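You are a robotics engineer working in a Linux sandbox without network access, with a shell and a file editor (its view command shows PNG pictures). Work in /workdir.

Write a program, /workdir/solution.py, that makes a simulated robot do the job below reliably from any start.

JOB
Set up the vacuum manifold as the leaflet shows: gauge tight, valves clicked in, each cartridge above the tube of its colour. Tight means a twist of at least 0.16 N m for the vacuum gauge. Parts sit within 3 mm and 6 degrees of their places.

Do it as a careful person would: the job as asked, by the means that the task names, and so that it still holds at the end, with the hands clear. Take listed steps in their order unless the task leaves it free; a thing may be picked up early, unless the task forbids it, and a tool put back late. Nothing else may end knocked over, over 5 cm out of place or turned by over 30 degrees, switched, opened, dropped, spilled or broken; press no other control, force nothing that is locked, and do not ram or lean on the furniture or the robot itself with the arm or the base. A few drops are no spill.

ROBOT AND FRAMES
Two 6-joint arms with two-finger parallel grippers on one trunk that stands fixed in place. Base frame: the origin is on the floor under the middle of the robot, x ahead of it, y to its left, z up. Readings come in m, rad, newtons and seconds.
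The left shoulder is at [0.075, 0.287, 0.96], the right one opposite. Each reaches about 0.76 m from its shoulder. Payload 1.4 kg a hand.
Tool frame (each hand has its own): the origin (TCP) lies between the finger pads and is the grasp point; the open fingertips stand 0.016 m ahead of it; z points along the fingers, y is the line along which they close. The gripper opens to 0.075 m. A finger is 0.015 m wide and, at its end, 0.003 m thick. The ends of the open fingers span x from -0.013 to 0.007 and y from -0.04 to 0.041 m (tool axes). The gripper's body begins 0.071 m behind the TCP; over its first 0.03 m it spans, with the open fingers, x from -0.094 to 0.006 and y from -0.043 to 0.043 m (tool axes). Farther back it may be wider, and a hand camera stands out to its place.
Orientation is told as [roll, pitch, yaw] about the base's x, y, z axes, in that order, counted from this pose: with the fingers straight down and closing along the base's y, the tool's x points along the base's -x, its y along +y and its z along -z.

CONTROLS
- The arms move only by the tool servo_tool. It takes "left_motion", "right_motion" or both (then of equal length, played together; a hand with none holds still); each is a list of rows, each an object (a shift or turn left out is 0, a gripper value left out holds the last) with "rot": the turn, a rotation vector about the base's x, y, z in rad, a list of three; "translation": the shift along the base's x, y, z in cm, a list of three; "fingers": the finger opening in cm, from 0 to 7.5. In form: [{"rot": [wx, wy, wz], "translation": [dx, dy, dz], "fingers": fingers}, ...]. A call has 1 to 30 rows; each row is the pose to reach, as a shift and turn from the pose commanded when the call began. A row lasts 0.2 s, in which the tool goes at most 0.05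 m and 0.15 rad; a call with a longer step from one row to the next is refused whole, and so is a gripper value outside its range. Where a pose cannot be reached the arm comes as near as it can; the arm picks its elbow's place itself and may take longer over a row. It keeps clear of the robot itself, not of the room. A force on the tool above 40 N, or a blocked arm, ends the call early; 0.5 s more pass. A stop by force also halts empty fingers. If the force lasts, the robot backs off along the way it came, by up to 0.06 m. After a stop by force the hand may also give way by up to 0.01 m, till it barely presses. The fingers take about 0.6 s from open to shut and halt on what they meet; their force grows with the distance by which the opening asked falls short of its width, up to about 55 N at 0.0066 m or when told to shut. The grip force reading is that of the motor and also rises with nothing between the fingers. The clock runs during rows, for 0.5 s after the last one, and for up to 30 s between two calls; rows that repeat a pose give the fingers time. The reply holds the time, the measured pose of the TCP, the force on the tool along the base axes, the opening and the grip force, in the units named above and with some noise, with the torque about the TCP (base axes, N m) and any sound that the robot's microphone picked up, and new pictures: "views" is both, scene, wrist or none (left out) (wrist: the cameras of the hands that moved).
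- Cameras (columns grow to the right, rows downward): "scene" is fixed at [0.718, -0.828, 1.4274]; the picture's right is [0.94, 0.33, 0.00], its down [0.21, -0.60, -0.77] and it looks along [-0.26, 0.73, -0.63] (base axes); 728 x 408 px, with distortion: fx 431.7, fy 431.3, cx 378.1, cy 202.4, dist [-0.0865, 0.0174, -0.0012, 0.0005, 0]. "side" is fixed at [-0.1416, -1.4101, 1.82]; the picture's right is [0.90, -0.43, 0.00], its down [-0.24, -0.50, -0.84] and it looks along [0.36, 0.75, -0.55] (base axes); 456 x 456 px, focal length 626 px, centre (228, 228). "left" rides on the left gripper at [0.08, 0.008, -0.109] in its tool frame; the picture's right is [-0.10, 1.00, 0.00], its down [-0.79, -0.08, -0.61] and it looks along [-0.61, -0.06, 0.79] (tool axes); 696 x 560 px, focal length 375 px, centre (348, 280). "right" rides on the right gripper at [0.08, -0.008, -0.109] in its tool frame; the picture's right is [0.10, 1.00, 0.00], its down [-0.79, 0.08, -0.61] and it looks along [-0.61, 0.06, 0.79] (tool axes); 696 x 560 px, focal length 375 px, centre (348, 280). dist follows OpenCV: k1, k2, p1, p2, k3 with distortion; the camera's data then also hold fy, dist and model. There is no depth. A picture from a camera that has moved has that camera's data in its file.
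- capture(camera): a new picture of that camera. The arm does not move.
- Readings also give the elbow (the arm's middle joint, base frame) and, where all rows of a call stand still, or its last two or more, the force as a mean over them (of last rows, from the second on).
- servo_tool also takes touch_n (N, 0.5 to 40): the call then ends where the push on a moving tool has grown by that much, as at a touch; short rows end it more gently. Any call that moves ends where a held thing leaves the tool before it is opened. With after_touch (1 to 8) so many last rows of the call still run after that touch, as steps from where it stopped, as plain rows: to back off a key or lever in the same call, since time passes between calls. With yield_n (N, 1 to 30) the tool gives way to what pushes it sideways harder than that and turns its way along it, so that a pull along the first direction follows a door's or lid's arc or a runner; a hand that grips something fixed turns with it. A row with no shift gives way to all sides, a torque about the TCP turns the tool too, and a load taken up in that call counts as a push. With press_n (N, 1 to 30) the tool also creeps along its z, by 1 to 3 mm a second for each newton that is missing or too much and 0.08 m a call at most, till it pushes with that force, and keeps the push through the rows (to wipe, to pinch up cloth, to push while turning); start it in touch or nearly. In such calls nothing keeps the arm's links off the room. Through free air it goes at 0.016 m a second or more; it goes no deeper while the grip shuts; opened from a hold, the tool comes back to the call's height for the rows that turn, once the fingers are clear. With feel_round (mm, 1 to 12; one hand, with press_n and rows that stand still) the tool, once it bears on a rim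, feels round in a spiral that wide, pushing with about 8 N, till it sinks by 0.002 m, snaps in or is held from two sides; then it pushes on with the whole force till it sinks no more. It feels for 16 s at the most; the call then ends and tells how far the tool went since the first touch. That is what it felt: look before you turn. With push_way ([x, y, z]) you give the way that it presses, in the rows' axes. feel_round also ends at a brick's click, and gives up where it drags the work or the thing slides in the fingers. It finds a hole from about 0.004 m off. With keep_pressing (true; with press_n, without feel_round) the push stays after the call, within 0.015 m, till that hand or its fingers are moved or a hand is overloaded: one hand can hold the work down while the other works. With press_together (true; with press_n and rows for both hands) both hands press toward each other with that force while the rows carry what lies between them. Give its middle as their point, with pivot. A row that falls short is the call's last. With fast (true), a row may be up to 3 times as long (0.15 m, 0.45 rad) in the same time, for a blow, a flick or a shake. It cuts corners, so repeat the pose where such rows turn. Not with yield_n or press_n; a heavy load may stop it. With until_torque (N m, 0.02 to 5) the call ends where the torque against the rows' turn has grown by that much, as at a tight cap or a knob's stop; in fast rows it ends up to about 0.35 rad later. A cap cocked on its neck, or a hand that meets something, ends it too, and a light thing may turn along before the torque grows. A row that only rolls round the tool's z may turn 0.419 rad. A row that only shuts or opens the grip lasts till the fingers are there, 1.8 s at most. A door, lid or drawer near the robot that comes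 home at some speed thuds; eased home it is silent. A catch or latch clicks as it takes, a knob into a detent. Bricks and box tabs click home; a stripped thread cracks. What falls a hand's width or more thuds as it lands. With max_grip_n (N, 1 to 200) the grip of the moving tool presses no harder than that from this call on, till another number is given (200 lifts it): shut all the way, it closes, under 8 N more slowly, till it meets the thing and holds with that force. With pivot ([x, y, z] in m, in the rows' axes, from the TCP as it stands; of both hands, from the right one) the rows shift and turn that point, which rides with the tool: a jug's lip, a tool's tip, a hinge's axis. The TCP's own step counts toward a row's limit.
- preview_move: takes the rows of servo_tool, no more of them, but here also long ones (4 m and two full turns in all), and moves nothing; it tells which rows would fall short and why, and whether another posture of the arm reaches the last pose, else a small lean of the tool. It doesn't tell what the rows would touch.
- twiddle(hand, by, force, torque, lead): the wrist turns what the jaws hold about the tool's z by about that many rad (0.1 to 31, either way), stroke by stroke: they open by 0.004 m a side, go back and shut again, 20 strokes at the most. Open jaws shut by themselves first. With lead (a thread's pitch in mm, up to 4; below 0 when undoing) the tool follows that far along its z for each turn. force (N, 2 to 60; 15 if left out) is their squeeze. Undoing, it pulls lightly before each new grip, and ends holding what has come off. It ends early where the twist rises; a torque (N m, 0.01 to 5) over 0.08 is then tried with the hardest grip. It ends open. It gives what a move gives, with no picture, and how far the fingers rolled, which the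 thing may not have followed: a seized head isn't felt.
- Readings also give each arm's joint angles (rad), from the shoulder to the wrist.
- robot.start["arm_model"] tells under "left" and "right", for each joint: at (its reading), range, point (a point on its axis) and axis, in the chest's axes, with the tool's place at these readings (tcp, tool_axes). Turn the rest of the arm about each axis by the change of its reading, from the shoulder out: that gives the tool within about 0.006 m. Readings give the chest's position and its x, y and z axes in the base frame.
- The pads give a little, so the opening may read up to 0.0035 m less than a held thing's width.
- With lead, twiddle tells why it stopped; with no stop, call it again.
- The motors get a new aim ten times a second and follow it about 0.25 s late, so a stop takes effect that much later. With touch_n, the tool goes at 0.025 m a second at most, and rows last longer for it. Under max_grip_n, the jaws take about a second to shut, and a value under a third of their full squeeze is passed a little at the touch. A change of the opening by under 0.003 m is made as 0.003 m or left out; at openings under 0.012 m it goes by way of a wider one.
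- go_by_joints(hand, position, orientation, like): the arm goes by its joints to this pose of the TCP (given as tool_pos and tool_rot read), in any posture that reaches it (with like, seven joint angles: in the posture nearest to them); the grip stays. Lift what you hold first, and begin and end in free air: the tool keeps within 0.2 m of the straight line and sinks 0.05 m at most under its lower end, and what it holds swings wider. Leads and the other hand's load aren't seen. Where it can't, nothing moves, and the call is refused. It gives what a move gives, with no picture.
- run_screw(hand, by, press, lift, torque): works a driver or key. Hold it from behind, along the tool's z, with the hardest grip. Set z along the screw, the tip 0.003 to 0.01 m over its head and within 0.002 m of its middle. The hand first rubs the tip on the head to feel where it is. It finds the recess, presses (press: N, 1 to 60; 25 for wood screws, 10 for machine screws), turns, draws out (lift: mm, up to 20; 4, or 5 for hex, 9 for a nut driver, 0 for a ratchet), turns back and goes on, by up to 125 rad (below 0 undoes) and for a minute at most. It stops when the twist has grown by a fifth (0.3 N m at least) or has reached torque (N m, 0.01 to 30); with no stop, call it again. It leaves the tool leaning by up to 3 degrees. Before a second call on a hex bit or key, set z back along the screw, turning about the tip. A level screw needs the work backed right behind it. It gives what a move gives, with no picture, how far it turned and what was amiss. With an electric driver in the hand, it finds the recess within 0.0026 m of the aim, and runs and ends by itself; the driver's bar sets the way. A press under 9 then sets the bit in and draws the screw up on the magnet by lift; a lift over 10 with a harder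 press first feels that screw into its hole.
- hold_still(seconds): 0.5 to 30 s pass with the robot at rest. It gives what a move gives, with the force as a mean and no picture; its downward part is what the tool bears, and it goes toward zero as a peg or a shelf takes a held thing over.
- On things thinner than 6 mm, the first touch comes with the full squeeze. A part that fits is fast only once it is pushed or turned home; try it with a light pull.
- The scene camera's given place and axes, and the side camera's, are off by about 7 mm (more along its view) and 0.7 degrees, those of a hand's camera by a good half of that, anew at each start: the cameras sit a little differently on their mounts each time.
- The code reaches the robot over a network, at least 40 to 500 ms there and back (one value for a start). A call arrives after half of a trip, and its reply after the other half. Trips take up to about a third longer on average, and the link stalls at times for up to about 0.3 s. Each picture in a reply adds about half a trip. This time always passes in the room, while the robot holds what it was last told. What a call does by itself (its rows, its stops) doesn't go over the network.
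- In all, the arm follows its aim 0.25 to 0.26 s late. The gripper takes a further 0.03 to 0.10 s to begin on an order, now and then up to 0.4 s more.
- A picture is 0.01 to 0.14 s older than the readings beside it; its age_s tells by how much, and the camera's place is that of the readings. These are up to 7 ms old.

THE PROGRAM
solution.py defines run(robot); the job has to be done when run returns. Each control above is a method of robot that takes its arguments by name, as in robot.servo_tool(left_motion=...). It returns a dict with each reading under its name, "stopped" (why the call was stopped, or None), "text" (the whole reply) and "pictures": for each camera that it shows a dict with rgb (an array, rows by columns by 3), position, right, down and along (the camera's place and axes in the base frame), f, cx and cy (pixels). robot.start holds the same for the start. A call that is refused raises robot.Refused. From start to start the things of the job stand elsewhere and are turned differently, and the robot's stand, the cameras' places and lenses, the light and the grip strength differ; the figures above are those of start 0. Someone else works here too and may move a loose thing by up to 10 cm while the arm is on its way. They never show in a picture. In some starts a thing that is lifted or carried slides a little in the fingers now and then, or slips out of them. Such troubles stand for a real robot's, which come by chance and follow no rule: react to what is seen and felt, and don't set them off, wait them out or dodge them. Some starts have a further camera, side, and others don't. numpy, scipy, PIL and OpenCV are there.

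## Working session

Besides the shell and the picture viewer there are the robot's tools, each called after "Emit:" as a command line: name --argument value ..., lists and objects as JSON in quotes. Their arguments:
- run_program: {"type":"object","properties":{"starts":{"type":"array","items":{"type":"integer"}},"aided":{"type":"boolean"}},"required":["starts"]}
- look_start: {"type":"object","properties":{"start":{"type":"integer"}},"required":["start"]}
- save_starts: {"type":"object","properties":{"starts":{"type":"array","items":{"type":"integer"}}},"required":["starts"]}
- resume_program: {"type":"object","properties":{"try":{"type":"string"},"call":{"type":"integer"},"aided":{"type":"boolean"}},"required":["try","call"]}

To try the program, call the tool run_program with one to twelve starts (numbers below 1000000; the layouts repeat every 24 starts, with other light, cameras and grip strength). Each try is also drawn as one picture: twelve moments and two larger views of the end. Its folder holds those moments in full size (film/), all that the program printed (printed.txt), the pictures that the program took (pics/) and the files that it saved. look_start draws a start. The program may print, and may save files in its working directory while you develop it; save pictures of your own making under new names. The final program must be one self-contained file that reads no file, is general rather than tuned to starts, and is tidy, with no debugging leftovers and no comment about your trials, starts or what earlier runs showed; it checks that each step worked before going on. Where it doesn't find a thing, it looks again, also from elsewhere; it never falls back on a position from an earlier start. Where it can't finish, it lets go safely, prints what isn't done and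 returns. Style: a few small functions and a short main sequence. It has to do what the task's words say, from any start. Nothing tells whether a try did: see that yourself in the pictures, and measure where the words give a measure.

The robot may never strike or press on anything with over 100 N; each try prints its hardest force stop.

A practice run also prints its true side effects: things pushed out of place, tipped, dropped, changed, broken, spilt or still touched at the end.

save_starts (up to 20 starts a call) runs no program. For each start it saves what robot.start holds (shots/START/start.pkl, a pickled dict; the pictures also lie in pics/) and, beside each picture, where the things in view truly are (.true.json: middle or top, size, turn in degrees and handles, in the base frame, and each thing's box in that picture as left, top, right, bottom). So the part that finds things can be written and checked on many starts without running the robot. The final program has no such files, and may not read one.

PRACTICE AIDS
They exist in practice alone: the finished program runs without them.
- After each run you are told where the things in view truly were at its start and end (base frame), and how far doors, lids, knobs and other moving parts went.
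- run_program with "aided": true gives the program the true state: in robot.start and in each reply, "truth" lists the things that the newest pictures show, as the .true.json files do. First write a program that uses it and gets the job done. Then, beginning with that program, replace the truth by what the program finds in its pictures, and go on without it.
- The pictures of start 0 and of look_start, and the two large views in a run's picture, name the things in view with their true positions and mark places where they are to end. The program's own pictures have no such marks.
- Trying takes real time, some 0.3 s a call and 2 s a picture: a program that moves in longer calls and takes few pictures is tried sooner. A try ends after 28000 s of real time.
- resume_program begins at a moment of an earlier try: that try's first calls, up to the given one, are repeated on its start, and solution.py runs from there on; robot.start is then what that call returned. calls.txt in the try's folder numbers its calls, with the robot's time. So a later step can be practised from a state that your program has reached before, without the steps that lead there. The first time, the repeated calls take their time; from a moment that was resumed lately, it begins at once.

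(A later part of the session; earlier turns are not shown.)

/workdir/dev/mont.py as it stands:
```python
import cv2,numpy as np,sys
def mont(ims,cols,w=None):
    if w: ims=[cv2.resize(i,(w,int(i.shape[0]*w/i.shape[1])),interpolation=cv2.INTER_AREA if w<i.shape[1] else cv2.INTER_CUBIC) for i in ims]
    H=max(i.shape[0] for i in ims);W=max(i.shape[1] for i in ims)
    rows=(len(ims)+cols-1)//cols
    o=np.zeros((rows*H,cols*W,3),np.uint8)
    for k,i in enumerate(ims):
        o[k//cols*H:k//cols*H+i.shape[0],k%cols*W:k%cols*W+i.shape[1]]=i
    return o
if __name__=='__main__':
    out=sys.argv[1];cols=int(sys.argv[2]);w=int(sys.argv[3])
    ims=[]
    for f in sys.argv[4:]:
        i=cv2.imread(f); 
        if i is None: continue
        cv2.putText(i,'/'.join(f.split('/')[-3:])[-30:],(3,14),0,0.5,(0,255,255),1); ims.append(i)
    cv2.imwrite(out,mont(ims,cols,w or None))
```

View /workdir/runs/031_start2/o0063.jpg

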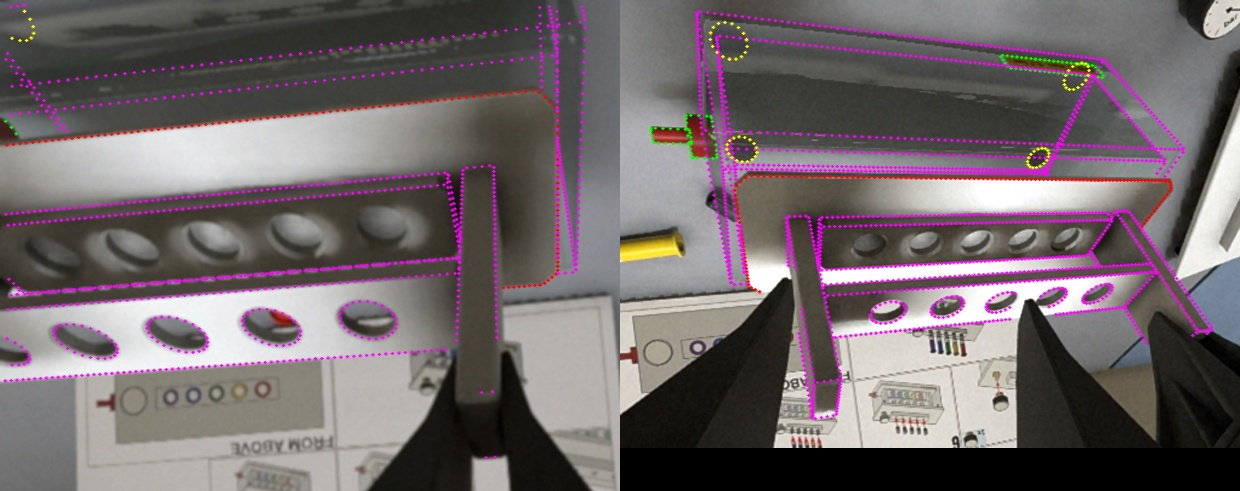

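```bash
cd /workdir; cut -c1-260 runs/031_start1/log.txt | grep -v -e found -e settle -e CHECKP | sed 's/^\[\([0-9]*\) \([0-9]*s\) [0-9]*s [0-9]*s\]/\1 \2/' | head -150
```

```text
50 101s stock 24 missing ()
50 101s plan rack left 0.45 [-95 0 80] 0.082 0.16
52 135s spot 0.84 770 [1.8 -2.3 -0] [-0.001 -0.005 -0.09]
56 144s grip 9.5 [0.514 0.801 -0.363]
58 146s in hand 9.5 0.82 757 [-0.692 0.117 0.728] [-0.1 -1.1 -0.1]
64 163s line up 0.83 (0.64) [0.2 0.7 1.7] [0.056 0.017 -0.018] vs plan [-0.214 -0.043 -0.187]
68 176s   lowered 0.089 False [0.1 0.1 97.3] [-0.254 -0.551 -0.026]
69 179s   lowered 0.089 True [0.3 0.9 97.1] [0.136 -0.781 -0.206]
71 186s   lowered 0.089 False [0.6 -0.5 88.8] [0.083 0.03 -0.19]
73 194s   lowered -0.001 False [1.3 -1.8 0.8] [-0.136 -0.056 -0.136]
78 199s seated rack True 0.8 1532 [-0.204 0.206 -0.191] [0.915 0.161 -0.094]
78 199s plan tank left 0.49 [0 -43.5 88] 0.082 0.23
81 208s spot 0.4 449 [1.1 -3.2 -0] [-0.002 0.006 0.26]
81 208s TROUBLE Astray the tank isn't where it was @ spot<approach<grasp<draw_near<assemble<persist
124 302s stock 21 missing ()
124 302s plan tank right 0.53 [0 -43.5 88] 0.082 0.25
126 316s spot 0.44 623 [2.2 2.6 -0] [0.001 0.001 -0.144]
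129 322s grip 7.9 [-0.636 0.436 -0.038]
130 326s slid [-52.2 -2.6 0] [-45.5 -4 -0.1] [-0.277 -0.693 -0.414]
137 343s inspect [0.413 0.006] -89.51 ((rack 0.85 1337) (tank 0.6 1513))
137 343s plan red tube right 0.54 [0 0 68] 0.18 0.15
139 349s spot 0.89 65 [1.3 -3.2 -0] [-0 0 1.4]
142 356s grip 15.1 [-0.2 2.1 -0.4]
144 358s in hand 15.1 0.83 96 [0.778 0.123 -0.403] [-0.2 2.2 0.2]
150 378s line up 0.88 (0.8) [2.4 0.3 0.9] [0.1 -1.9 -0.1] vs plan [1.2 -0.4 -0.5]
152 385s   lowered 0.039 False [-0.1 -0.6 38] [0.004 0.182 -0.032]
153 390s   lowered -0.001 False [0.648 -0.514 -0.193] [0.057 0.31 -0.029]
158 395s seated red tube True 0.68 92 [0.032 0.038 -0.19] [-0.771 0.033 0]
158 395s plan yellow tube right 0.69 [0 0 68] 0.18 0.16
160 400s spot 0.8 71 [-0.2 1.3 -0] [0.002 -0.002 0.91]
164 411s grip 15.1 [0.5 -1.4 -0.2]
166 413s in hand 15.1 0.93 95 [0.7 0.4 4.4] [-0.3 2.5 0.4]
171 427s line up 0.86 (0.7) [0.8 -1.1 -0.2] [-0.232 -0.497 0.015] vs plan [-0.091 -0.237 0.051]
173 434s   lowered 0.039 False [-0.2 -0.4 39.1] [-0.088 -0.07 -0.188]
174 439s   lowered -0.001 False [0.499 -0.043 0.928] [-0.169 -0.13 0.075]
179 444s seated yellow tube True 0.81 96 [-0.119 0.106 0.113] [-0.121 0.259 -0]
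179 444s plan green tube right 0.68 [0 0 68] 0.18 0.19
181 450s spot 0.65 66 [-0.7 -2.4 0] [0.001 -0.002 -0.495]
184 456s grip 14.9 [0.2 1.3 -0.3]
186 459s in hand 14.8 0.62 97 [1.8 -0.4 0] [0.2 2.6 0.1]
191 473s line up 0.75 (0.67) [2 -1.1 -0.4] [0.1 -2.2 -0.2] vs plan [1.3 0 -0.1]
194 483s   lowered 0.039 False [0.3 -0.3 37.9] [-0.108 0.053 -0.075]
195 488s   lowered -0.001 False [1.3 -0.6 -0.2] [-0.023 -0.172 -0.167]
200 493s seated green tube True 0.38 103 [-0.188 0.152 0.103] [-0.149 0.297 0]
200 493s plan blue tube right 0.53 [0 0 68] 0.082 0.2
202 498s spot 0.65 71 [-3 1.4 -0] [0.003 -0.003 -0.415]
207 511s grip 15.1 [0.6 -1.7 -0.1]
209 514s in hand 15.1 0.62 85 [-0.7 0.7 4.2] [-0.6 1.2 0.3]
213 525s line up 0.55 (0.64) [2.3 -0.2 -3.1] [0.113 -0.114 -0.191] vs plan [-2.5 0.1 3.8]
218 536s line up 0.55 (0.69) [0.511 -0.244 -0.38] [0.036 0.465 0.044] vs plan [-3.1 0 3.9]
220 543s   lowered 0.039 False [-0.1 1.5 39.2] [-0.067 -0.222 0.32]
221 548s   lowered -0.001 False [0.69 0.446 -0.918] [0.199 0.052 0.122]
226 553s seated blue tube True 0.36 85 [0.291 0.863 0.379] [-0.18 -0.143 0]
226 553s plan purple tube right 0.53 [0 0 68] 0.082 0.17
228 558s spot 0.64 65 [1.4 -2.2 -0] [-0.003 0.002 -0.069]
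232 568s grip 15.1 [0.177 -0.087 0.943]
234 570s in hand 15.1 0.55 92 [1.2 -0.2 1.6] [0.126 0.788 -0.025]
239 587s line up 0.72 (0.76) [0.8 0.5 1.4] [0.4 -1 0.4] vs plan [0.521 0.495 -0]
241 594s   lowered 0.039 False [-0.8 0 39.3] [-0.187 -0.165 0.209]
242 599s   lowered -0.001 False [0.529 0.03 0.618] [-0.059 -0.273 0.01]
247 604s seated purple tube True 0.35 96 [0.248 0.453 -0.113] [0.08 -0.04 -0]
247 604s plan cover left 2.33 [0 0 43] 0.082 1.91
249 617s spot 0.79 451 [1.7 1.2 -0] [-0.015 -0.004 0.093]
252 623s grip 25.9 [0.632 0.772 0.228]
254 626s in hand 25.9 0.81 533 [-0.395 0.137 0.809] [-0.056 -0.136 0.172]
260 643s line up 0.79 (0.58) [-1.5 -1.2 0.8] [0.296 0.336 -0.069] vs plan [0.244 -0.697 0.024]
264 656s   lowered 0.017 False [0.9 0.1 18.5] [-0.187 -0.076 -0.061]
265 660s   lowered -0.001 False [1.2 -0.7 1.1] [-0.271 -0.188 -0.022]
266 663s   lowered -0.001 True [1.6 -0.4 1.3] [-0.17 -0.109 -0.092]
271 669s seated cover True 0.77 854 [0.747 0.838 0.575] [0.467 -0.373 -0.246]
271 669s plan gauge right 0.58 [0 0 22] 0.33 0.17
274 679s spot 0.64 149 [1.5 0.3 0] [0.002 0.001 -0.004]
279 692s grip 35.1 [0.4 -0.175 0.834]
281 694s in hand 35.1 0.65 183 [0.838 -0.126 -0.048] [-0.3 -1.5 0.3]
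286 709s line up 0.77 (0.69) [1.8 0.5 -0.4] [-0.02 -0.011 0.411] vs plan [-2 -0.4 0.3]
290 722s   lowered -0.001 False [0 1.6 3.1] [0.045 -0.517 0.032]
291 726s stroke 29 14
301 760s twist 0 [0.06 0.02] [0.01 0.05] 34.9 [-0.1 0.6 1.7]
306 777s twist 0.45 [0.06 0.02] [0.04 0.03] 34.7 [-0.595 0.108 0.736]
311 793s twist 0.89 [0.06 0.02] [0.03 0.03] 34.7 [-0.728 -0.296 0.912]
316 809s twist 1.34 [0.06 0.02] [0.01 0] 34.7 [-1.2 1 -0.6]
321 826s twist 1.78 [0.06 0.02] [-0.01 0.03] 34.6 [0.113 -0.67 0.831]
326 842s twist 2.23 [0.06 0.02] [-0.06 0.05] 34.6 [-0.715 -0.298 0.501]
331 859s twist 2.67 [0.06 0.02] [0.6 0.48] 34.7 [-0.295 0.197 0.609]
338 868s seated gauge True 0.78 155 [0.142 0.149 -0.505] [0.03 -0.128 0]
338 868s plan valve right 4.14 [0 0 21] 0.62 1.82
340 875s spot 1 33 [1.2 -1.1 -0] [-0 0 0.816]
343 882s grip 13 [0.107 0.834 -0.489]
345 884s in hand 13 0.8 40 [0.198 -0.147 0.227] [0.127 -0.304 0.073]
351 904s line up 0.79 (0.8) [1.1 2 -1.2] [0.026 -0.506 0.172] vs plan [1.8 0.7 -0.8]
355 917s   lowered -0.001 False [-0.2 0.4 2.3] [-0.047 -0.675 0.007]
356 920s   lowered -0.001 True [-0.2 -0.6 1.4] [-0.494 -0.442 -0.119]
361 926s seated valve False 1 85 [-0.1 0.1 1.6] [0.03 -0.005 0]
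361 926s plan valve left 0.24 [0 0 24] 0.082 0.16
365 942s spot 1 44 [-0.1 -2.1 0] [-0 0 -0]
368 949s grip 12.4 [0.3 0.3 1.2]
369 950s   press 25
370 955s    heard: snap
370 955s pressed True [-1 0.7 0.2] 12.2
375 961s seated valve True 1 44 [0.371 0.299 -0.071] [0.225 -0.264 0]
375 961s plan valve right 4.07 [0 0 21] 0.62 1.64
377 965s spot 0.98 48 [1 -1.1 0] [0 -0.001 -0.293]
382 971s grip 0 [-19.3 -32.7 48.8]
385 976s TROUBLE Astray the grip on the valve failed @ grasp<take<fetch<mount<assemble<persist
423 1063s stock 18 missing ()
423 1063s plan valve right 3.6 [0 0 21] 0.62 1.23
425 1083s spot 1 48 [0.7 2.2 0] [-0 -0 -0.511]
430 1096s grip 0 [3.2 -6.1 10.2]
433 1100s TROUBLE Astray the grip on the valve failed @ grasp<take<fetch<mount<assemble<persist
481 1199s stock 23 missing ()
481 1199s plan valve right 7.16 [0 0 21] 0.62 4.69
483 1215s spot 0.91 33 [0.6 -1.4 0] [0.001 0 -0.716]
488 1229s grip 0 [-3.9 -2.3 6.4]
491 1233s TROUBLE Astray the grip on the valve failed @ grasp<take<fetch<mount<assemble<persist
531 1328s stock 19 missing ()
531 1328s plan valve right 6.32 [0 0 21] 1.15 4.26
533 1346s spot 0.9 60 [1.4 0.4 -0] [0 0 0.182]
538 1360s grip 0 [-1.4 -2.2 10.1]
541 1365s TROUBLE Astray the grip on the valve failed @ grasp<take<fetch<mount<assemble<persist
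586 1463s stock 21 missing ()
586 1463s plan valve left 4.75 [0 0 21] 0.62 3.42
589 1496s spot 0.89 50 [1.4 -1.2 0] [0 -0 1.2]
592 1504s grip 13 [-0.979 0.615 0.907]
594 1506s in hand 13 0.61 36 [-4.1 0.1 -0.1] [-0.015 0.75 0.154]
599 1521s line up 0.68 (0.65) [-4.3 -1.9 -0.8] [0 4.5 -0.1] vs plan [0.342 -0.744 0.759]
603 1529s line up 0.7 (0.72) [2 -0.2 0.1] [0.3 -4 -0.1] vs plan [0.3 -1.1 0.2]
606 1539s   lowered -0.001 False [1.8 -0.6 13.2] [0.5 -2.2 -0.2]
607 1542s   lowered -0.001 True [1.7 -0.8 12.7] [0.6 -2 -0.2]
609 1549s   lowered -0.001 False [3.3 -1.1 13] [0.5 -2.3 -0.2]
610 1552s   lowered -0.001 True [3.3 -1.5 12.2] [0.7 -2.3 -0.3]
612 1560s   lowered -0.001 False [2.2 0 13.2] [0.5 -2.3 -0.2]
613 1563s   lowered -0.001 True [2 -0.3 12.6] [0.6 -2.2 -0.2]
615 1570s   lowered -0.001 False [0.7 0.6 13] [1 -2.2 -0.1]
616 1573s   lowered -0.001 True [0.4 0.3 12.4] [0.8 -2.1 -0.1]
618 1580s   lowered -0.001 False [1.3 -1.7 13.1] [0.6 -2.1 -0.1]
619 1583s   lowered -0.001 True [1.4 -2 12.1] [1 -2.4 -0.2]
625 1596s line up 0.66 (0.8) [2.9 -2.4 -0.9] [0.2 -6.2 0.5] vs plan [-0.2 -1.7 0.9]
629 1604s line up 0.73 (0.8) [-3.4 -1.8 -1.8] [-1.6 3.5 0.4] vs plan [-0.1 -2.7 2.9]
632 1609s line up 0.77 (0.79) [-0.28 -0.906 -0.932] [-0.822 0.355 -0.163] vs plan [-0.3 -3 3.2]
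634 1616s   lowered -0.001 False [0.8 0.5 2.4] [0.295 -0.664 0.088]
635 1619s   lowered -0.001 True [1.8 1.6 2.3] [0.298 -0.609 0.364]
640 1624s seated valve False 1 56 [-0.2 0.5 1] [0.105 -0.005 -0]
640 1624s plan valve left 0.25 [0 0 24] 0.082 0.17
642 1633s spot 1 44 [1.3 0.6 -0] [-0.001 0.001 -0.002]
645 1639s grip 12.8 [-0.353 0.039 -0.485]
646 1640s   press 25
647 1645s    heard: snap
647 1645s pressed True [-0.7 -0.7 -1.6] 12.8
652 1651s seated valve True 1 59 [-0.488 0.149 0.194] [0.035 -0.485 0]
652 1651s plan valve right 2.89 [0 0 24] 0.33 1.41
```

```bash
cd /workdir; cat > dev/lg.sh <<'EOF'
# lg.sh RUNDIR-GLOB [from call] [to call] [extra grep -v]
cut -c1-330 /workdir/runs/$1/log.txt | grep -v -e settle -e CHECKP ${4:+-E -e "$4"} | sed 's/^\[\([0-9]*\) \([0-9]*s\) [0-9]*s [0-9]*s\]/\1/; s/\([0-9]\.[0-9]\)[0-9]*\([] ]\)/\1\2/3g; s/-0\.0\b/0/g; s/0\.0\b/0/g' | awk -v a=${2:-0} -v b=${3:-99999} '$1>=a && $1<=b'
EOF
bash dev/lg.sh 031_start1 652 99999 "found|press|heard|lowered.*False"; grep -A6 "^\[377" runs/031_start1/log.txt | cut -c1-150
```

```text
652 seated valve True 1 59 [-0.488 0.149 0.1] [0 -0.4 0]
652 plan valve right 2.89 [0 0 24] 0.33 1.41
654 spot 0.97 56 [-1.6 -2 -0] [0 0 0.1]
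659 grip 0 [4 -17 62.8]
661 TROUBLE NoWay the right arm can't reach that far @ reach<glide<let_go<grasp<take<fetch<mount<assemble<persist
661 plan valve right 6.95 [0 0 21] 1.15 5.02
662 STOP stopped in row 9 (right hand): the force on the tool passed its limit at 40 N (the readings are from after the stop); the commanded pose is now the measured one
662 TROUBLE Astray the right arm was stopped: stopped in row 9 (right hand): the force on the tool passed its limit at 40 N (the readings are from after the stop); the commanded pose is now the measured one @ play_rows<follow<travel<approach<grasp<take<fetch<mount<assemble<persist
706 stock 21 missing ()
706 plan valve right 7.64 [0 0 21] 1.15 3.64
708 spot 0.92 58 [-0 -1.6 -0] [0 0 -0.5]
712 grip 13 [-0.464 0.363 0.4]
714 in hand 12.8 0.87 62 [-4.7 -0.2 0.7] [0.2 -1.5 -0]
719 line up 0.92 (0.65) [-1 -1.3 0.3] [-1 2.2 0.6] vs plan [-1 1.8 -0.7]
723   lowered -0.001 True [-0.473 0.8 0.6] [0.1 -0.4 0]
728 seated valve False 1 67 [0.281 -0.144 0.8] [-0.2 -0.1 0]
728 plan valve left 0.26 [0 0 24] 0.082 0.18
731 spot 1 44 [1 -1.7 0] [-0.001 0 0]
736 grip 12.6 [0 0.5 -2]
743 seated valve True 1 45 [0.42 0.32 -0.1] [0.1 -0.3 -0]
743 plan valve right 4.57 [0 0 21] 0.62 0.74
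745 spot 1 43 [-0.1 -1.1 -0] [0 0 -0.8]
750 grip 12.8 [0.374 -0.4 0.4]
752 in hand 12.8 0.86 39 [0.1 0.1 1.2] [-0.1 0 -0.4]
759 line up 0.73 (0.81) [0.1 1.7 -0.4] [0.4 0.1 -0.3] vs plan [0 0.9 0.4]
763   lowered -0.001 True [0.3 -0.3 1.8] [-0.2 -0.5 -0.1]
770 seated valve True 1 67 [0.112 0.214 0] [0.2 0 0]
770 plan valve right 9.49 [0 0 21] 0.86 8.19
773 spot 0.95 65 [3.6 0.8 -0] [0 0 0]
778 grip 13 [-0.171 0.128 0.1]
780 in hand 13 0.92 74 [5.6 0.4 2.2] [-0.3 1.8 0.1]
785 line up 0.96 (0.63) [0.7 1 -1] [-0.1 -2.1 0.2] vs plan [-1.3 0.2 0.4]
790   lowered -0.001 True [4.7 2.8 8.2] [0.9 -1.7 -0.4]
793   lowered -0.001 True [5.7 4.5 8.2] [1.3 -1.7 -0.5]
796   lowered -0.001 True [5 3.7 7.9] [0.7 -1.7 -0.7]
799   lowered -0.001 True [-0.27 0 0.6] [-0.2 -0.6 -0.1]
804 seated valve False 0.96 83 [-0.1 0.5 1.1] [-0.2 0 0]
804 plan valve right 0.25 [0 0 24] 0.082 0.17
806 spot 0.95 44 [1.3 0.3 0] [0 0 0]
811 grip 12.4 [-0.3 1.2 -1]
818 seated valve True 1 76 [-0.552 0.551 -0.1] [-0.1 0.3 -0]
818 plan red cartridge right 1.56 [0 0 26] 0.86 0.46
820 spot 0.87 123 [1.1 -0.5 -0] [-0 0 0]
824 grip 13.9 [-0.559 0.6 0.9]
826 in hand 13.9 0.78 193 [-2.5 -0.2 3] [0.1 0 -0.2]
832 line up 0.44 (0.84 0.92) [-3.3 1 -0.9] [-0.4 -0.4 0.5] vs plan [2.1 -0.3 0.1]
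837 line up 0.42 (0.85 0.92) [-0.5 0.5 -0.7] [-0.2 0.5 0.4] vs plan [2.2 -0.4 -0.1]
845 seated red cartridge True 0.66 264 [-0.247 0 0] [-0.4 0 0]
845 plan yellow cartridge right 1.55 [0 0 26] 0.86 0.46
847 spot 0.79 169 [0.767 -0.3 0] [-0 -0 -0.3]
851 grip 14 [-0.9 1.2 -0.9]
853 in hand 14 0.7 196 [-1.3 0.1 3.5] [-0.1 1.1 -0.2]
854 STOP stopped in row 9 (right hand): the held thing left the tool; the commanded pose is now the measured one
854 TROUBLE Astray the yellow cartridge has slipped out of the hand @ play_rows<follow<travel<line_up<insert<mount<assemble<persist
899 stock 21 missing ()
899 plan yellow cartridge right 2.4 [0 0 26] 1.15 1.1
901 spot 0.89 164 [1.2 -0.3 -0] [0 0 0.5]
904 grip 13.9 [0.516 0.1 0.3]
906 in hand 13.9 0.84 196 [0.1 -0.5 -1.6] [0.3 2.6 -0.4]
911 line up 0.46 (0.8 0.95) [4.6 1.3 -0.4] [-0.2 -1.4 0.7] vs plan [-4.5 0 -0.9]
914 line up 0.45 (0.87 0.95) [0.9 0 0] [-0.2 0 0.1] vs plan [-4.6 -0.2 -1.1]
917   lowered -0.001 True [-0.1 1.6 9.4] [0.2 -1.4 -0.5]
920   lowered -0.001 True [0.5 1.4 9.2] [-0 -1.4 -0.4]
923   lowered -0.001 True [0.2 2.2 9.1] [0.3 -1.5 -0.7]
931 seated yellow cartridge True 0.69 204 [0.533 0 0] [-0.5 -0.1 0]
931 plan green cartridge right 3.34 [0 0 58] 2.12 0.31
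933 spot 0.8 103 [0.64 0.5 0] [0 0 -0.1]
937 grip 13.1 [0.411 0.7 0.4]
939 in hand 13.1 0.77 88 [0.9 0.8 -0.3] [-0.3 -0.6 -0.6]
944 line up 0.57 (0.77 0.98) [-5.5 -1.3 -3.3] [-0.1 2.7 -0.1] vs plan [0.2 -1.9 2.6]
947 line up 0.53 (0.55 0.9) [1.6 4.5 -1.1] [1.2 0.5 -0.1] vs plan [-0.4 -2.4 3]
952 line up 0.52 (0.78 1) [-1.8 -1.3 0.4] [0 -0.4 0] vs plan [0.1 -2 3.2]
955   lowered -0.001 True [2.3 2.2 9.5] [2.1 -0.5 0]
963 seated green cartridge True 0.48 209 [0.211 0.4 -0.3] [-0.2 -0.3 0]
963 plan blue cartridge right 3.89 [0 0 26] 0.86 2.83
966 spot 0.77 157 [-0 1.8 0] [0 0 -0.1]
969 grip 13.9 [0.853 -0.9 0]
971 in hand 13.9 0.5 166 [-2.3 0.3 5.3] [-0.2 -0.1 0.8]
976 line up 0.44 (0.73 0.67) [-4.5 0.6 -1.8] [0.1 2.4 -0.1] vs plan [3.4 0.1 -0]
979 line up 0.39 (0.74 1) [0.1 1.3 0.7] [-0.5 -0.9 0.1] vs plan [4.7 -0.5 -0.3]
987 seated blue cartridge True 0.66 251 [-0.251 0.3 0] [-0.3 0.3 -0]
987 plan purple cartridge right 4.03 [0 0 40] 2.15 0.74
989 spot 0.64 167 [-0.275 -0.4 0] [-0 0 -0.6]
994 grip 13.1 [-0.6 2.1 -0.8]
996 in hand 13.1 0.71 187 [2.5 -0.6 -5.1] [0.3 5.2 -0.2]
996 TROUBLE NoWay the purple cartridge lies badly in the hand @ line_up<insert<mount<assemble<persist
1003 set down purple cartridge [0.465 -0.455 0.7]
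1003 plan purple cartridge right 3.74 [0 0 26] 1.65 0.18
1005 spot 0.86 170 [6.1 -2.4 -0] [0 0 1]
1010 grip 13.9 [0.3 1.7 -0.3]
1012 in hand 13.9 0.57 214 [-0.2 -0 -2.3] [0 2.8 0.1]
1012 TROUBLE NoWay the purple cartridge lies badly in the hand @ line_up<insert<mount<assemble<persist
1019 set down purple cartridge [0.415 -0.454 0.7]
1019 plan purple cartridge right 3.33 [0 0 26] 1.15 1.88
1021 spot 0.79 164 [0.524 -0.5 0] [0 0 0.1]
1024 grip 14 [0.4 1.2 -0.6]
1026 in hand 14 0.62 207 [-0.1 0 -1.9] [0 1.2 0.4]
1031 line up 0.51 (0.69 0.94) [-1.4 1.9 -0.1] [-0.6 -0.3 0.3] vs plan [1.8 1.6 0.1]
1039 seated purple cartridge True 0.69 250 [0.246 0.1 -0.4] [-0.4 -0.2 0]
1043 inspect [0.413 0.005] -89.5 ((cover 0.7 692) (rack 0.3 51) (tank 0.5 183) (gauge 0.9 173) (red tub 0 0) (yellow  0 0) (green t 0 0) (blue tu 0 0) (purple  0 0) (red car 0.6 276) (yellow  0.8 163) (green c 0.5 139) (blue ca 0.7 141) (purple  0.5 174) (valve 0.9 65) (valve 0.8 32) (valve 0.8 32)
1043 plan tank left 0.69 [0.3 -47.5 50] 0.4 0.2
1045 spot 0.63 81 [0.8 2.5 -0] [-0 -0 2.2]
1051 slid [37.6 -2 0] [6.5 1.1 2.3] [1.7 5.5 -1.1]
1058 inspect [0.416 0.007] -87.5 ((cover 0.2 718) (rack 0.1 76) (tank 0.1 210) (gauge 0.1 196) (red tub 0 0) (yellow  0 0) (green t 0 0) (blue tu 0 0) (purple  0 0) (red car 0.4 247) (yellow  0.6 170) (green c 0.4 143) (blue ca 0.1 119) (purple  0.1 173) (valve 0.9 55) (valve 0.7 30) (valve 0.4 16) 
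1058 TROUBLE Astray the tank isn't where it was @ inspect<slide<push_back<persist
1099 stock 19 missing ()
1099 plan tank right 0.7 [0.6 -47.5 50] 0.4 0.21
1101 spot 1 47 [4.4 -0 0] [0 -0 -0.746]
1107 slid [35.8 1 0] [23 -1.5 0.7] [0.3 3.4 -0.1]
1114 inspect [0.444 0.008] -90.9 ((cover 0.8 687) (rack 0.5 168) (tank 0.5 397) (gauge 0.9 154) (red tub 0 0) (yellow  0 0) (green t 0 0) (blue tu 0 0) (purple  0 0) (red car 0.7 147) (yellow  0.9 125) (green c 0.7 118) (blue ca 0.9 121) (purple  0.6 158) (valve 0.8 36) (valve 0.8 24) (valve 0.8 24) 
1116 END ()
[377 965s 1761s 155s] spot 0.98 48 [1 -1.1 0] [0 -0.001 -0.293]
[379 967s 1763s 155s]   settle [-19.3 -32.7 49.1]
[380 967s 1764s 155s]   settle [-19.3 -32.7 49.1]
[381 968s 1765s 155s]   settle [-19.3 -32.7 49.1]
[382 971s 1768s 155s] grip 0 [-19.3 -32.7 48.8]
[385 976s 1774s 155s] TROUBLE Astray the grip on the valve failed @ grasp<take<fetch<mount<assemble<persist
[423 1063s 1890s 169s] stock 18 missing ()
```

```bash
cd /workdir; python3 dev/mont.py v/a.png 3 420 runs/031_start1/o0377.jpg runs/031_start1/o0425.jpg runs/031_start1/o0589.jpg; ls runs/031_start1/pics | head -5; ls runs/031_start1/pics | wc -l; ls runs/031_start1/pics | sed -n 150,165p; cat dev/stack.py
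```

```text
000_left.json
000_left.png
000_right.json
000_right.png
000_scene.json
712
1134_left.png
1136_left.json
1136_left.png
1138_left.json
1138_left.png
113_left.json
113_left.png
1140_left.json
1140_left.png
1142_left.json
1142_left.png
1144_left.json
1144_left.png
1146_left.json
1146_left.png
1148_left.json
import cv2,numpy as np,sys,glob
d=sorted(glob.glob('/workdir/runs/%s*'%sys.argv[1]))[-1]
fs=[f'{d}/o{int(n):04d}.jpg' for n in sys.argv[2:]] or sorted(glob.glob(d+'/o*.jpg'))[-2:]
a=[cv2.imread(f) for f in fs];w=max(i.shape[1] for i in a)
cv2.imwrite('/workdir/v/a.png',np.vstack([np.pad(i,((0,0),(0,w-i.shape[1]),(0,0))) for i in a]))
```

```bash
cd /workdir; ls runs/031_start1 | grep -v -e '^o' -e '^fit' -e '^ck'; sed -n '375,386p;426,431p;484,489p;534,539p;654,663p' runs/031_start1/calls.txt | cut -c1-260; grep -E "^\[(42[6-9]|48[4-7]|53[4-7]|65[5-8]) " runs/031_start1/log.txt | cut -c1-100
```

```text
calls.txt
film
film.png
log.txt
pics
printed.txt
solution.py
stock0050.jpg
stock0124.jpg
stock0423.jpg
stock0481.jpg
stock0531.jpg
stock0586.jpg
stock0706.jpg
stock0899.jpg
stock1099.jpg
sv0050.pkl
sv0124.pkl
sv0423.pkl
sv0481.pkl
sv0531.pkl
sv0586.pkl
sv0706.pkl
sv0899.pkl
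sv1099.pkl
375 961.1 s servo_tool
376 964.6 s servo_tool
377 965.4 s servo_tool
378 966.4 s servo_tool
379 967.1 s servo_tool
380 967.9 s servo_tool
381 968.7 s servo_tool
382 971.5 s servo_tool
383 973.9 s servo_tool
384 975.1 s servo_tool
385 976.9 s servo_tool
386 978.9 s servo_tool
426 1084.8 s servo_tool
427 1088.2 s servo_tool
428 1091.2 s servo_tool
429 1094.2 s servo_tool
430 1096.1 s servo_tool
431 1097.1 s servo_tool
484 1216.7 s servo_tool
485 1220.0 s servo_tool
486 1223.0 s servo_tool
487 1226.0 s servo_tool
488 1229.2 s servo_tool
489 1230.2 s servo_tool
534 1348.1 s servo_tool
535 1351.5 s servo_tool
536 1354.5 s servo_tool
537 1357.5 s servo_tool
538 1360.7 s servo_tool
539 1362.1 s servo_tool
654 1656.6 s servo_tool
655 1658.0 s servo_tool
656 1661.3 s servo_tool
657 1665.1 s servo_tool
658 1666.1 s servo_tool
659 1668.3 s servo_tool
660 1671.9 s servo_tool
661 1673.1 s servo_tool
662 1679.2 s servo_tool
663 1682.5 s servo_tool
[427 1088s 1918s 172s]   settle [8.4 -16.5 25.1]
[428 1091s 1921s 172s]   settle [3.4 -8.7 14]
[429 1094s 1925s 172s]   settle [0.4 -5 7.6]
[485 1220s 2090s 185s]   settle [-0.2 -12.3 23.7]
[486 1223s 2093s 185s]   settle [-4.9 -7.1 9.7]
[487 1226s 2095s 185s]   settle [-3.8 -2.4 7.7]
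[535 1351s 2258s 201s]   settle [-1.5 -8.9 18.7]
[536 1354s 2261s 201s]   settle [-1.7 -4.8 12.7]
[537 1357s 2264s 201s]   settle [-2.7 -2.1 6.8]
[656 1661s 2800s 236s]   settle [7.5 -31 48.7]
[657 1665s 2803s 236s]   settle [5.4 -22.4 61.3]
[658 1666s 2804s 236s]   settle [3.8 -17.3 62.8]
```

```bash
cd /workdir; bash dev/lg.sh 031_start4 0 99999 "found|press|heard|lowered.*False| grip 1[2-5]" | cut -c1-200 | sed 's/@.*//' | head -170
```

```text
50 stock 24 missing ()
50 plan rack left 0.34 [95 0 80] 0.082 0.12
52 spot 0.76 770 [1.6 -1.2 -0] [0 0 0]
55 grip 9.7 [-0.277 0.3 0]
57 in hand 9.7 0.8 862 [-1.7 0.4 1] [-0.3 -1.4 -0.1]
62 line up 0.82 (0.66) [-0.397 0.8 0.6] [0.2 0 -0.1] vs plan [0 0 0]
65   lowered 0.089 True [-2.6 0.1 94.4] [0.2 0 -0.2]
68   lowered 0.089 True [1.9 -2 91.9] [-0.8 0 0]
71   lowered -0.001 True [5.3 -11.7 29] [-5.4 -0 2]
74   lowered 0.089 True [1.2 -2.4 91.3] [-0.9 -0.3 0]
77   lowered -0.001 True [5 -12.5 30.6] [-5.8 -0.4 1.8]
80   lowered 0.089 True [0.1 -3.3 90.8] [-0.7 -0.1 0.3]
83   lowered -0.001 True [5.3 -14.3 29.6] [-5.8 -0.7 1.8]
86   lowered 0.089 True [0.9 -4.3 91.3] [-0.6 -0.1 0.1]
89   lowered -0.001 True [5.9 -14.7 30.8] [-5.6 -0.5 2]
94 line up 0.8 (0.57) [-1.6 1.4 3.1] [0.4 0.4 -0.4] vs plan [-0.5 -0.2 -0.5]
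97 line up 0.81 (0.59) [-1.2 1 1] [0.2 0.1 0] vs plan [-0.9 -0.3 -0.5]
102   lowered 0.089 True [-1.2 0.9 94.4] [0.1 -0.2 -0.4]
111 seated rack True 0.78 1427 [-0.687 0.7 -0.1] [1 0.1 0.1]
111 plan valve right 3.13 [0 0 21] 2.94 0.11
113 spot 0.91 45 [39 5.6 -0] [0 0 179.5]
113 TROUBLE Trouble the valve lies otherwise than it seemed 
113 plan valve right 5.64 [0 0 21] 0.86 3.99
115 spot 0.95 61 [-39.5 -3.9 0] [-0 -0 -180]
115 TROUBLE Trouble the valve lies otherwise than it seemed 
115 plan valve right 3.74 [0 0 21] 3.45 0.14
117 spot 1 44 [38.4 4.6 -0] [-0 -0 -180]
117 TROUBLE Trouble the valve lies otherwise than it seemed 
117 plan valve right 5.68 [0 0 21] 0.62 4.17
119 spot 0.96 68 [-38.1 -4.2 0] [-0 -0 -179.9]
119 TROUBLE Trouble the valve lies otherwise than it seemed 
119 plan valve right 4.59 [0 0 21] 2.25 2.27
121 spot 0.8 70 [-0.1 -1.3 -0] [0 0 -0.3]
126 in hand 13.1 0.87 74 [-1.6 0.1 3.1] [-0.3 -2.5 -0.3]
132 set down valve [0.422 -0.442 0.7]
132 plan tank left 0.52 [0 -43.5 88] 0 0.29
134 spot 0.52 471 [1.9 -3.2 -0] [0 0 0.1]
137 grip 7.8 [-0.389 -0.5 0.4]
138 slid [-81.9 3.2 0] [-78.8 0.9 -0.7] [-0.8 -0.1 0.2]
145 inspect [0.41 0.107] -88.8 ((rack 0.7 1388) (tank 0.6 1043))
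145 plan red tube right 1.44 [0 0 68] 0.33 0.1
147 spot 1 73 [3.3 -2.3 -0] [0 0 0]
152 in hand 14.7 0.92 104 [3.3 0.3 1] [-0.1 0.6 0.1]
157 line up 0.91 (0.72) [-3.5 -0.2 -0.2] [0 -0.6 0] vs plan [2.5 1.4 -0.8]
162 line up 0.91 (0.71) [-1.9 -0.3 -2.5] [-0.2 0.4 0] vs plan [2.9 1.5 -0.7]
167 line up 0.89 (0.71) [0.457 0.8 0] [0.1 -0.3 0] vs plan [3.6 1.9 -0.8]
177 seated red tube True 0.74 105 [-0.046 0 0.7] [0 -0.6 -0]
177 plan yellow tube left 0.81 [0 0 68] 0.18 0.41
180 spot 0.96 70 [1.7 -4.2 -0] [0 0 0]
187 in hand 14.7 0.85 91 [4.3 0.4 -0] [-0.3 4 0.2]
192 line up 0.87 (0.69) [1.4 0.3 0.3] [0.1 -2.5 0.5] vs plan [1.6 0.3 -0.1]
200 seated yellow tube True 0.72 97 [0.25 0.1 0.2] [0.2 0.4 -0]
200 plan green tube right 0.55 [0 0 68] 0.18 0.18
202 spot 0.66 73 [-2 -0.2 -0] [-0 0 0]
207 in hand 15 0.65 94 [-2.1 0.9 9.1] [-0.8 -3.9 0.6]
213 line up 0.6 (0.65) [-4.2 -1.1 5.8] [-0.7 3.5 0.1] vs plan [-0.1 -0.5 -5.8]
216 line up 0.63 (0.6) [-0.674 0.6 0.3] [0 0.4 0.1] vs plan [-0.5 -0.9 -6.2]
224 seated green tube True 0.32 109 [0.117 0.4 0.4] [0.1 -0.1 -0]
224 plan blue tube right 0.58 [0 0 68] 0.18 0.18
226 spot 0.57 68 [6.5 -5.1 -0] [0 0 0.1]
233 in hand 15 0.68 107 [10.1 0.6 -1.4] [-0.3 5.7 0.2]
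238 line up 0.42 (0.68) [1.1 -1.8 1] [-0.5 -4.3 -0.3] vs plan [5 0.5 -0.8]
246 seated blue tube True 0.18 99 [0.736 0 0] [-0.1 -0.4 -0]
246 TROUBLE Astray the blue tube doesn't sit at its place 
294 stock 23 missing ()
294 plan blue tube left 0.7 [0 0 68] 0.18 0.28
297 spot 0.56 30 [0.5 -2.1 -0] [0 -0 0]
302 in hand 15 0.7 83 [-9.1 0.4 6.3] [-0.2 -7.7 0.1]
307 line up 0.48 (0.19) [-2.8 -2 -3.8] [-0.5 6.2 -0.5] vs plan [-0.1 2.9 -0.3]
307 TROUBLE Astray the rack isn't where it was 
331 stock 11 missing ()
337 line up 0.51 (0.87) [38.4 0.1 18.7] [-0.2 -42.8 -0.1] vs plan [-0.5 -10.7 0.1]
341 line up 0.6 (0.88) [1.1 0.7 -0.8] [0.6 0.3 0.1] vs plan [-0.1 -0.9 0.8]
349 seated blue tube True 0.63 83 [0.526 0.5 0.2] [-0.2 -0.2 0]
349 plan purple tube right 0.65 [0 0 68] 0.082 0.15
351 spot 0.62 72 [-2 1 -0] [0.001 0 0.1]
357 in hand 15.2 0.56 93 [-0.9 0.3 4.3] [-0.3 -0.6 0.2]
363 line up 0.53 (0.7) [0.727 0.8 -0.8] [0.5 0.2 0.1] vs plan [-2.9 -0.3 2]
371 seated purple tube True 0.34 91 [0.428 0 0.2] [0 -0.2 -0]
371 plan cover left 3.14 [-20 0 43] 0.44 1.1
373 spot 0.95 349 [-2 1.3 -0] [0 0 0.1]
377 grip 26 [0.3 -0.3 1.1]
379 in hand 26 0.95 422 [-0.5 0 1] [0 -0.2 0]
385 line up 0.77 (0.67) [-2.5 -2.7 0.1] [0.2 0.1 0] vs plan [1.2 -1 0.1]
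389 line up 0.76 (0.66) [0.1 -1.5 -0.9] [-0.1 0.1 0] vs plan [1.8 -1.4 0.1]
393   lowered -0.001 True [-0.3 -0.5 1.2] [0.2 -0.2 -0.2]
398 seated cover True 0.79 814 [-0.3 0.7 1.1] [0.6 0.4 -0.1]
398 plan gauge left 0.38 [0 0 22] 0.082 0.17
400 spot 0.68 141 [-1.2 -0.7 -0] [0 0 0]
404 grip 35 [-1.6 -0.1 -1.4]
406 in hand 35 0.74 185 [-1.4 0.2 -1.7] [-0.2 0.1 0]
412 line up 0.78 (0.68) [1.9 -0.5 -0.3] [0.2 0 0] vs plan [-2.1 0.4 0.1]
415 stroke 30 15
425 twist 0 [0.03 -0.01] [0 0] 35 [-1.6 -2.6 0.7]
430 twist 0.46 [0.03 0] [0 0] 34.7 [-1.4 -1.9 0.9]
435 twist 0.92 [0.03 0] [0 0] 34.5 [-1 -2 1.7]
440 twist 1.38 [0.03 0] [0 0] 34.7 [-1.2 -2.3 1.7]
445 twist 1.85 [0.03 0] [0 0] 34.5 [-1.6 -2.3 2]
450 twist 2.31 [0.03 0] [0 0.2] 35 [-1.7 -2.1 -0.8]
455 twist 2.77 [0.03 0] [0.3 0.5] 34.5 [-2.5 -3.6 1.4]
462 seated gauge True 0.67 149 [0.241 0 -0.1] [0 0 0]
462 plan valve right 10.44 [0 0 21] 1.15 8.9
464 spot 0.96 68 [-0.08 -0.8 0] [-0 -0 0]
469 grip 23.9 [1.3 -0.2 0.6]
472 TROUBLE Astray the grip on the valve failed 
520 stock 23 missing ()
520 plan valve right 2 [0 0 21] 0.62 0.51
522 spot 0.95 63 [-0.331 -0.4 0] [-0 0 0]
527 in hand 13.3 0.94 72 [-0.4 0.1 1.3] [-0 1 -0.2]
532 line up 0.98 (0.75) [-0.697 -0.4 -0.3] [0.1 -1.3 -0] vs plan [0.7 0.7 0.2]
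536   lowered -0.001 True [2.1 4.7 8.3] [1.1 -0.9 0.2]
539   lowered -0.001 True [3.6 4.9 8.3] [1.3 -1 0.1]
542   lowered -0.001 True [2.9 5.1 8.2] [0.9 -1 0.1]
545   lowered -0.001 True [0.4 5.7 8.1] [1.5 -0.8 0.1]
548   lowered -0.001 True [0.8 4.2 8.3] [1.4 -0.8 0.1]
553 line up 0.97 (0.73) [-0.8 0.7 -1.3] [0 0.9 0] vs plan [-0.2 0.1 -0.1]
556   lowered -0.001 True [3.5 4.5 8.9] [1.4 -0.9 -0]
559   lowered -0.001 True [0.7 1.3 8.2] [0.1 -0.7 0.2]
562   lowered -0.001 True [1.2 0.9 8] [0 -0.7 -0.2]
565   lowered -0.001 True [3.6 2.7 8.8] [1.4 -1 -0.1]
568   lowered -0.001 True [1.9 3 8.6] [1.1 -0.9 0.2]
573 line up 0.97 (0.75) [-0.681 -0.4 -0.4] [-0.2 0.9 0] vs plan [0 0 -0.2]
576   lowered -0.001 True [1.6 4.6 8.3] [1.3 -0.7 0.1]
579   lowered -0.001 True [4.1 4.1 8.1] [1.2 -0.9 0.2]
582   lowered -0.001 True [4.5 3.5 8.6] [1.2 -0.9 -0.3]
585   lowered -0.001 True [0.4 4.5 8.1] [1.2 -1 0.2]
588   lowered -0.001 True [2.3 -3.7 0.7] [0.1 0 0]
593 seated valve False 0.98 90 [1.5 1.2 0.9] [0 0.1 -0]
593 plan valve left 0.2 [0 0 24] 0.02 0.18
596 spot 1 44 [2 -2.6 0] [0.001 -0 0]
607 seated valve True 1 47 [0.241 0.342 -0.1] [0.1 -0.2 -0]
607 plan valve right 3.35 [0 0 21] 0.62 1.37
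609 spot 0.99 47 [-1.2 1 -0] [0 -0 0]
615 in hand 12.4 0.87 30 [0 0.1 0.3] [-0.1 -2 -0]
621 line up 0.78 (0.84) [-2.5 1.3 -0.2] [0.3 5.5 0.3] vs plan [0.3 0.2 -0.5]
625   lowered -0.001 True [0.4 1.3 1.9] [-0.1 -0.4 0.1]
630 seated valve False 0.98 67 [-0.1 0.2 1.3] [0 0 0]
630 plan valve left 0.21 [0 0 24] 0.02 0.19
634 spot 1 44 [0.9 -3.9 0] [0 0 0]
644 seated valve True 1 47 [0.299 0.27 0] [0.1 -0.2 -0]
644 plan valve right 2.77 [0 0 21] 0.62 0.57
646 spot 1 44 [-0.78 0.078 0] [0 0 0]
652 in hand 13.1 0.96 55 [0.9 0 0.5] [0.1 0 0.4]
659 line up 0.77 (0.82) [-0.841 0.8 0] [0.3 0.5 0] vs plan [-0.3 -0.1 -0.5]
662   lowered -0.001 True [-0.5 1.1 1.2] [0.2 0 0.2]
667 seated valve False 0.96 73 [-0.1 0.4 1.1] [0 0 0]
667 plan valve left 0.23 [0 0 24] 0.02 0.21
671 spot 1 44 [1 -2.2 0] [-0.001 -0 0]
681 seated valve True 0.98 45 [0.448 0.2 0] [0.2 -0.2 0]
681 plan valve right 5.85 [0 0 21] 1.15 3.76
683 spot 0.92 66 [-0.199 -0.6 0] [0 0 0.4]
690 in hand 13.1 0.94 71 [0.6 0.1 0.3] [-0.1 0.4 -0.3]
696 line up 1 (0.77) [0.841 -0.891 0.7] [-0.2 0.1 0] vs plan [0.2 -0.7 0]
704 seated valve False 1 68 [-0.3 0.4 1.3] [0.1 0 -0]
704 plan valve left 0.31 [0 0 24] 0.02 0.29
707 spot 1 44 [1.4 -2.2 0] [0 -0 -0]
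719 seated valve True 1 34 [0.039 0.123 -0.2] [0 0 0]
719 plan valve right 3.49 [0 0 21] 2.94 0.47
721 spot 0.98 46 [20 34.4 -0] [0 0 179.8]
721 TROUBLE Trouble the valve lies otherwise than it seemed 
721 plan valve right 2.48 [0 0 21] 0.62 0.27
723 spot 0.95 44 [-0.3 -1.4 -0] [-0 0 0.5]
730 in hand 13.1 0.78 48 [1.4 -0 0.5] [0 0.1 0.2]
736 line up 0.65 (0.79) [-2.1 1.8 -0.1] [0.7 -0.5 0] vs plan [-1.3 1.5 1.1]
745 seated valve False 0.9 62 [0.308 0.8 0.6] [0 -0.1 0]
745 plan valve left 0.38 [0 0 24] 0.02 0.36
749 spot 0.93 44 [1.8 -3.1 -0] [0 0 -0]
761 seated valve False 0.91 45 [0.9 0.6 0.4] [0.2 0 -0]
761 plan valve left 0.39 [0 0 24] 0.082 0.31
763 spot 0.92 43 [0.1 -2.9 0] [-0 0 -0]
```

```bash
cd /workdir; bash dev/lg.sh 031_start4 736 99999 "" | cut -c1-220 | sed 's/@.*//' | head -70;  grep -h heard runs/031_start4/log.txt | cut -c1-60
```

```text
736 line up 0.65 (0.79) [-2.1 1.8 -0.1] [0.7 -0.5 0] vs plan [-1.3 1.5 1.1]
740   lowered -0.001 False [-0.002 0.5 0] [0 -0.1 0]
745 seated valve False 0.9 62 [0.308 0.8 0.6] [0 -0.1 0]
745 plan valve left 0.38 [0 0 24] 0.02 0.36
749 spot 0.93 44 [1.8 -3.1 -0] [0 0 -0]
752 grip 12.6 [-1.1 -0.1 -0.3]
753   press 25
754 pressed False [-2.2 -0.4 -2.1] 12.6
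755   press 32
756 pressed False [-0.9 1.5 -2.2] 12.6
761 seated valve False 0.91 45 [0.9 0.6 0.4] [0.2 0 -0]
761 plan valve left 0.39 [0 0 24] 0.082 0.31
763 spot 0.92 43 [0.1 -2.9 0] [-0 0 -0]
766 grip 12.9 [-0.1 0.8 1.1]
767   press 25
768 pressed False [0.4 1.2 0.8] 12.9
769   press 32
770 pressed False [-0.2 1.2 -0.1] 12.9
775 seated valve False 0.98 40 [0.296 0 0.4] [0.2 0.1 0]
775 TROUBLE Trouble the valve isn't fast 
775 plan valve right 0.43 [0 0 24] 0.082 0.35
778 spot 1 44 [1.5 0.7 -0] [0 -0 -0]
781 grip 12.9 [0.5 -1.6 -0.4]
782   press 25
783 pressed False [-0.64 -0.678 -0.2] 12.9
784   press 32
785 pressed False [0.1 -2.3 -1] 12.9
790 seated valve False 0.98 47 [2 1.1 -0.3] [0.3 0 0]
790 plan valve left 0.46 [0 0 24] 0.18 0.28
793 spot 0.71 34 [1.5 -3.8 0] [0 -0 0]
796 grip 12.9 [-0.086 -0.4 0.7]
797   press 25
798 pressed False [-1 0.6 -0] 12.9
799   press 32
800 pressed False [-1.4 0.5 -0.1] 12.9
805 seated valve False 0.8 34 [0.195 -0.6 0] [0.1 0 0]
805 plan valve left 1.6 [0 0 24] 0 1.6
807 spot 1 44 [-0.6 -1.1 -0] [0 0 0]
810 grip 12.6 [-0.1 0.6 1.5]
811   press 25
812 pressed False [-0.1 2 0.2] 12.6
813   press 32
814 pressed False [0.2 2.3 0] 12.6
819 seated valve False 1 36 [-0 -1.5 -0.3] [0.2 0.1 0]
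819 TROUBLE Trouble the valve isn't fast 
819 plan valve left 0.63 [0 0 24] 0.33 0.3
821 spot 0.63 22 [-0.8 9.7 -0] [-0 0 0]
824 grip 0 [0.3 -1.1 0.4]
827 TROUBLE Astray the grip on the valve failed 
873 stock 22 missing ()
873 plan valve left 2.39 [0 0 24] 0.082 0.31
876 spot 0.31 33 [0.7 -5.2 0] [0 -0 0]
876 TROUBLE Astray the valve isn't where it was 
927 stock 25 missing (valve)
927 TROUBLE Astray no valve is to be seen 
980 stock 25 missing (valve)
980 TROUBLE Astray no valve is to be seen 
980 plan tank right 0.52 [-3.8 -47.5 50] 0.2 0.27
982 spot 1 72 [2.1 4.2 0] [0 0 -0.4]
987 slid [71.4 -9 -0] [78.1 4.3 4.9] [3.8 -1.2 0.6]
995 inspect [0.49 0.115] -89.6 ((cover 0.1 786) (rack 0.1 338) (tank 0 592) (gauge 0 244) (red tub 0 0) (yellow  0 0) (green t 0 0) (blue tu 0 0) (purple  0 6) (valve 0.2 55) (valve 0.2 60) (valve 0.2 56) (valve 0.2 59))
995 TROUBLE Astray the tank isn't where it was 
1047 stock 25 missing (valve)
1048 END (red cartridge yellow cartridge green cartridge blue cartridge purple cartridge valve)
[602 1924s 3249s 233s]    heard: snap
[639 2032s 3388s 244s]    heard: snap
[676 2141s 3558s 254s]    heard: snap
[714 2253s 3705s 264s]    heard: snap
```

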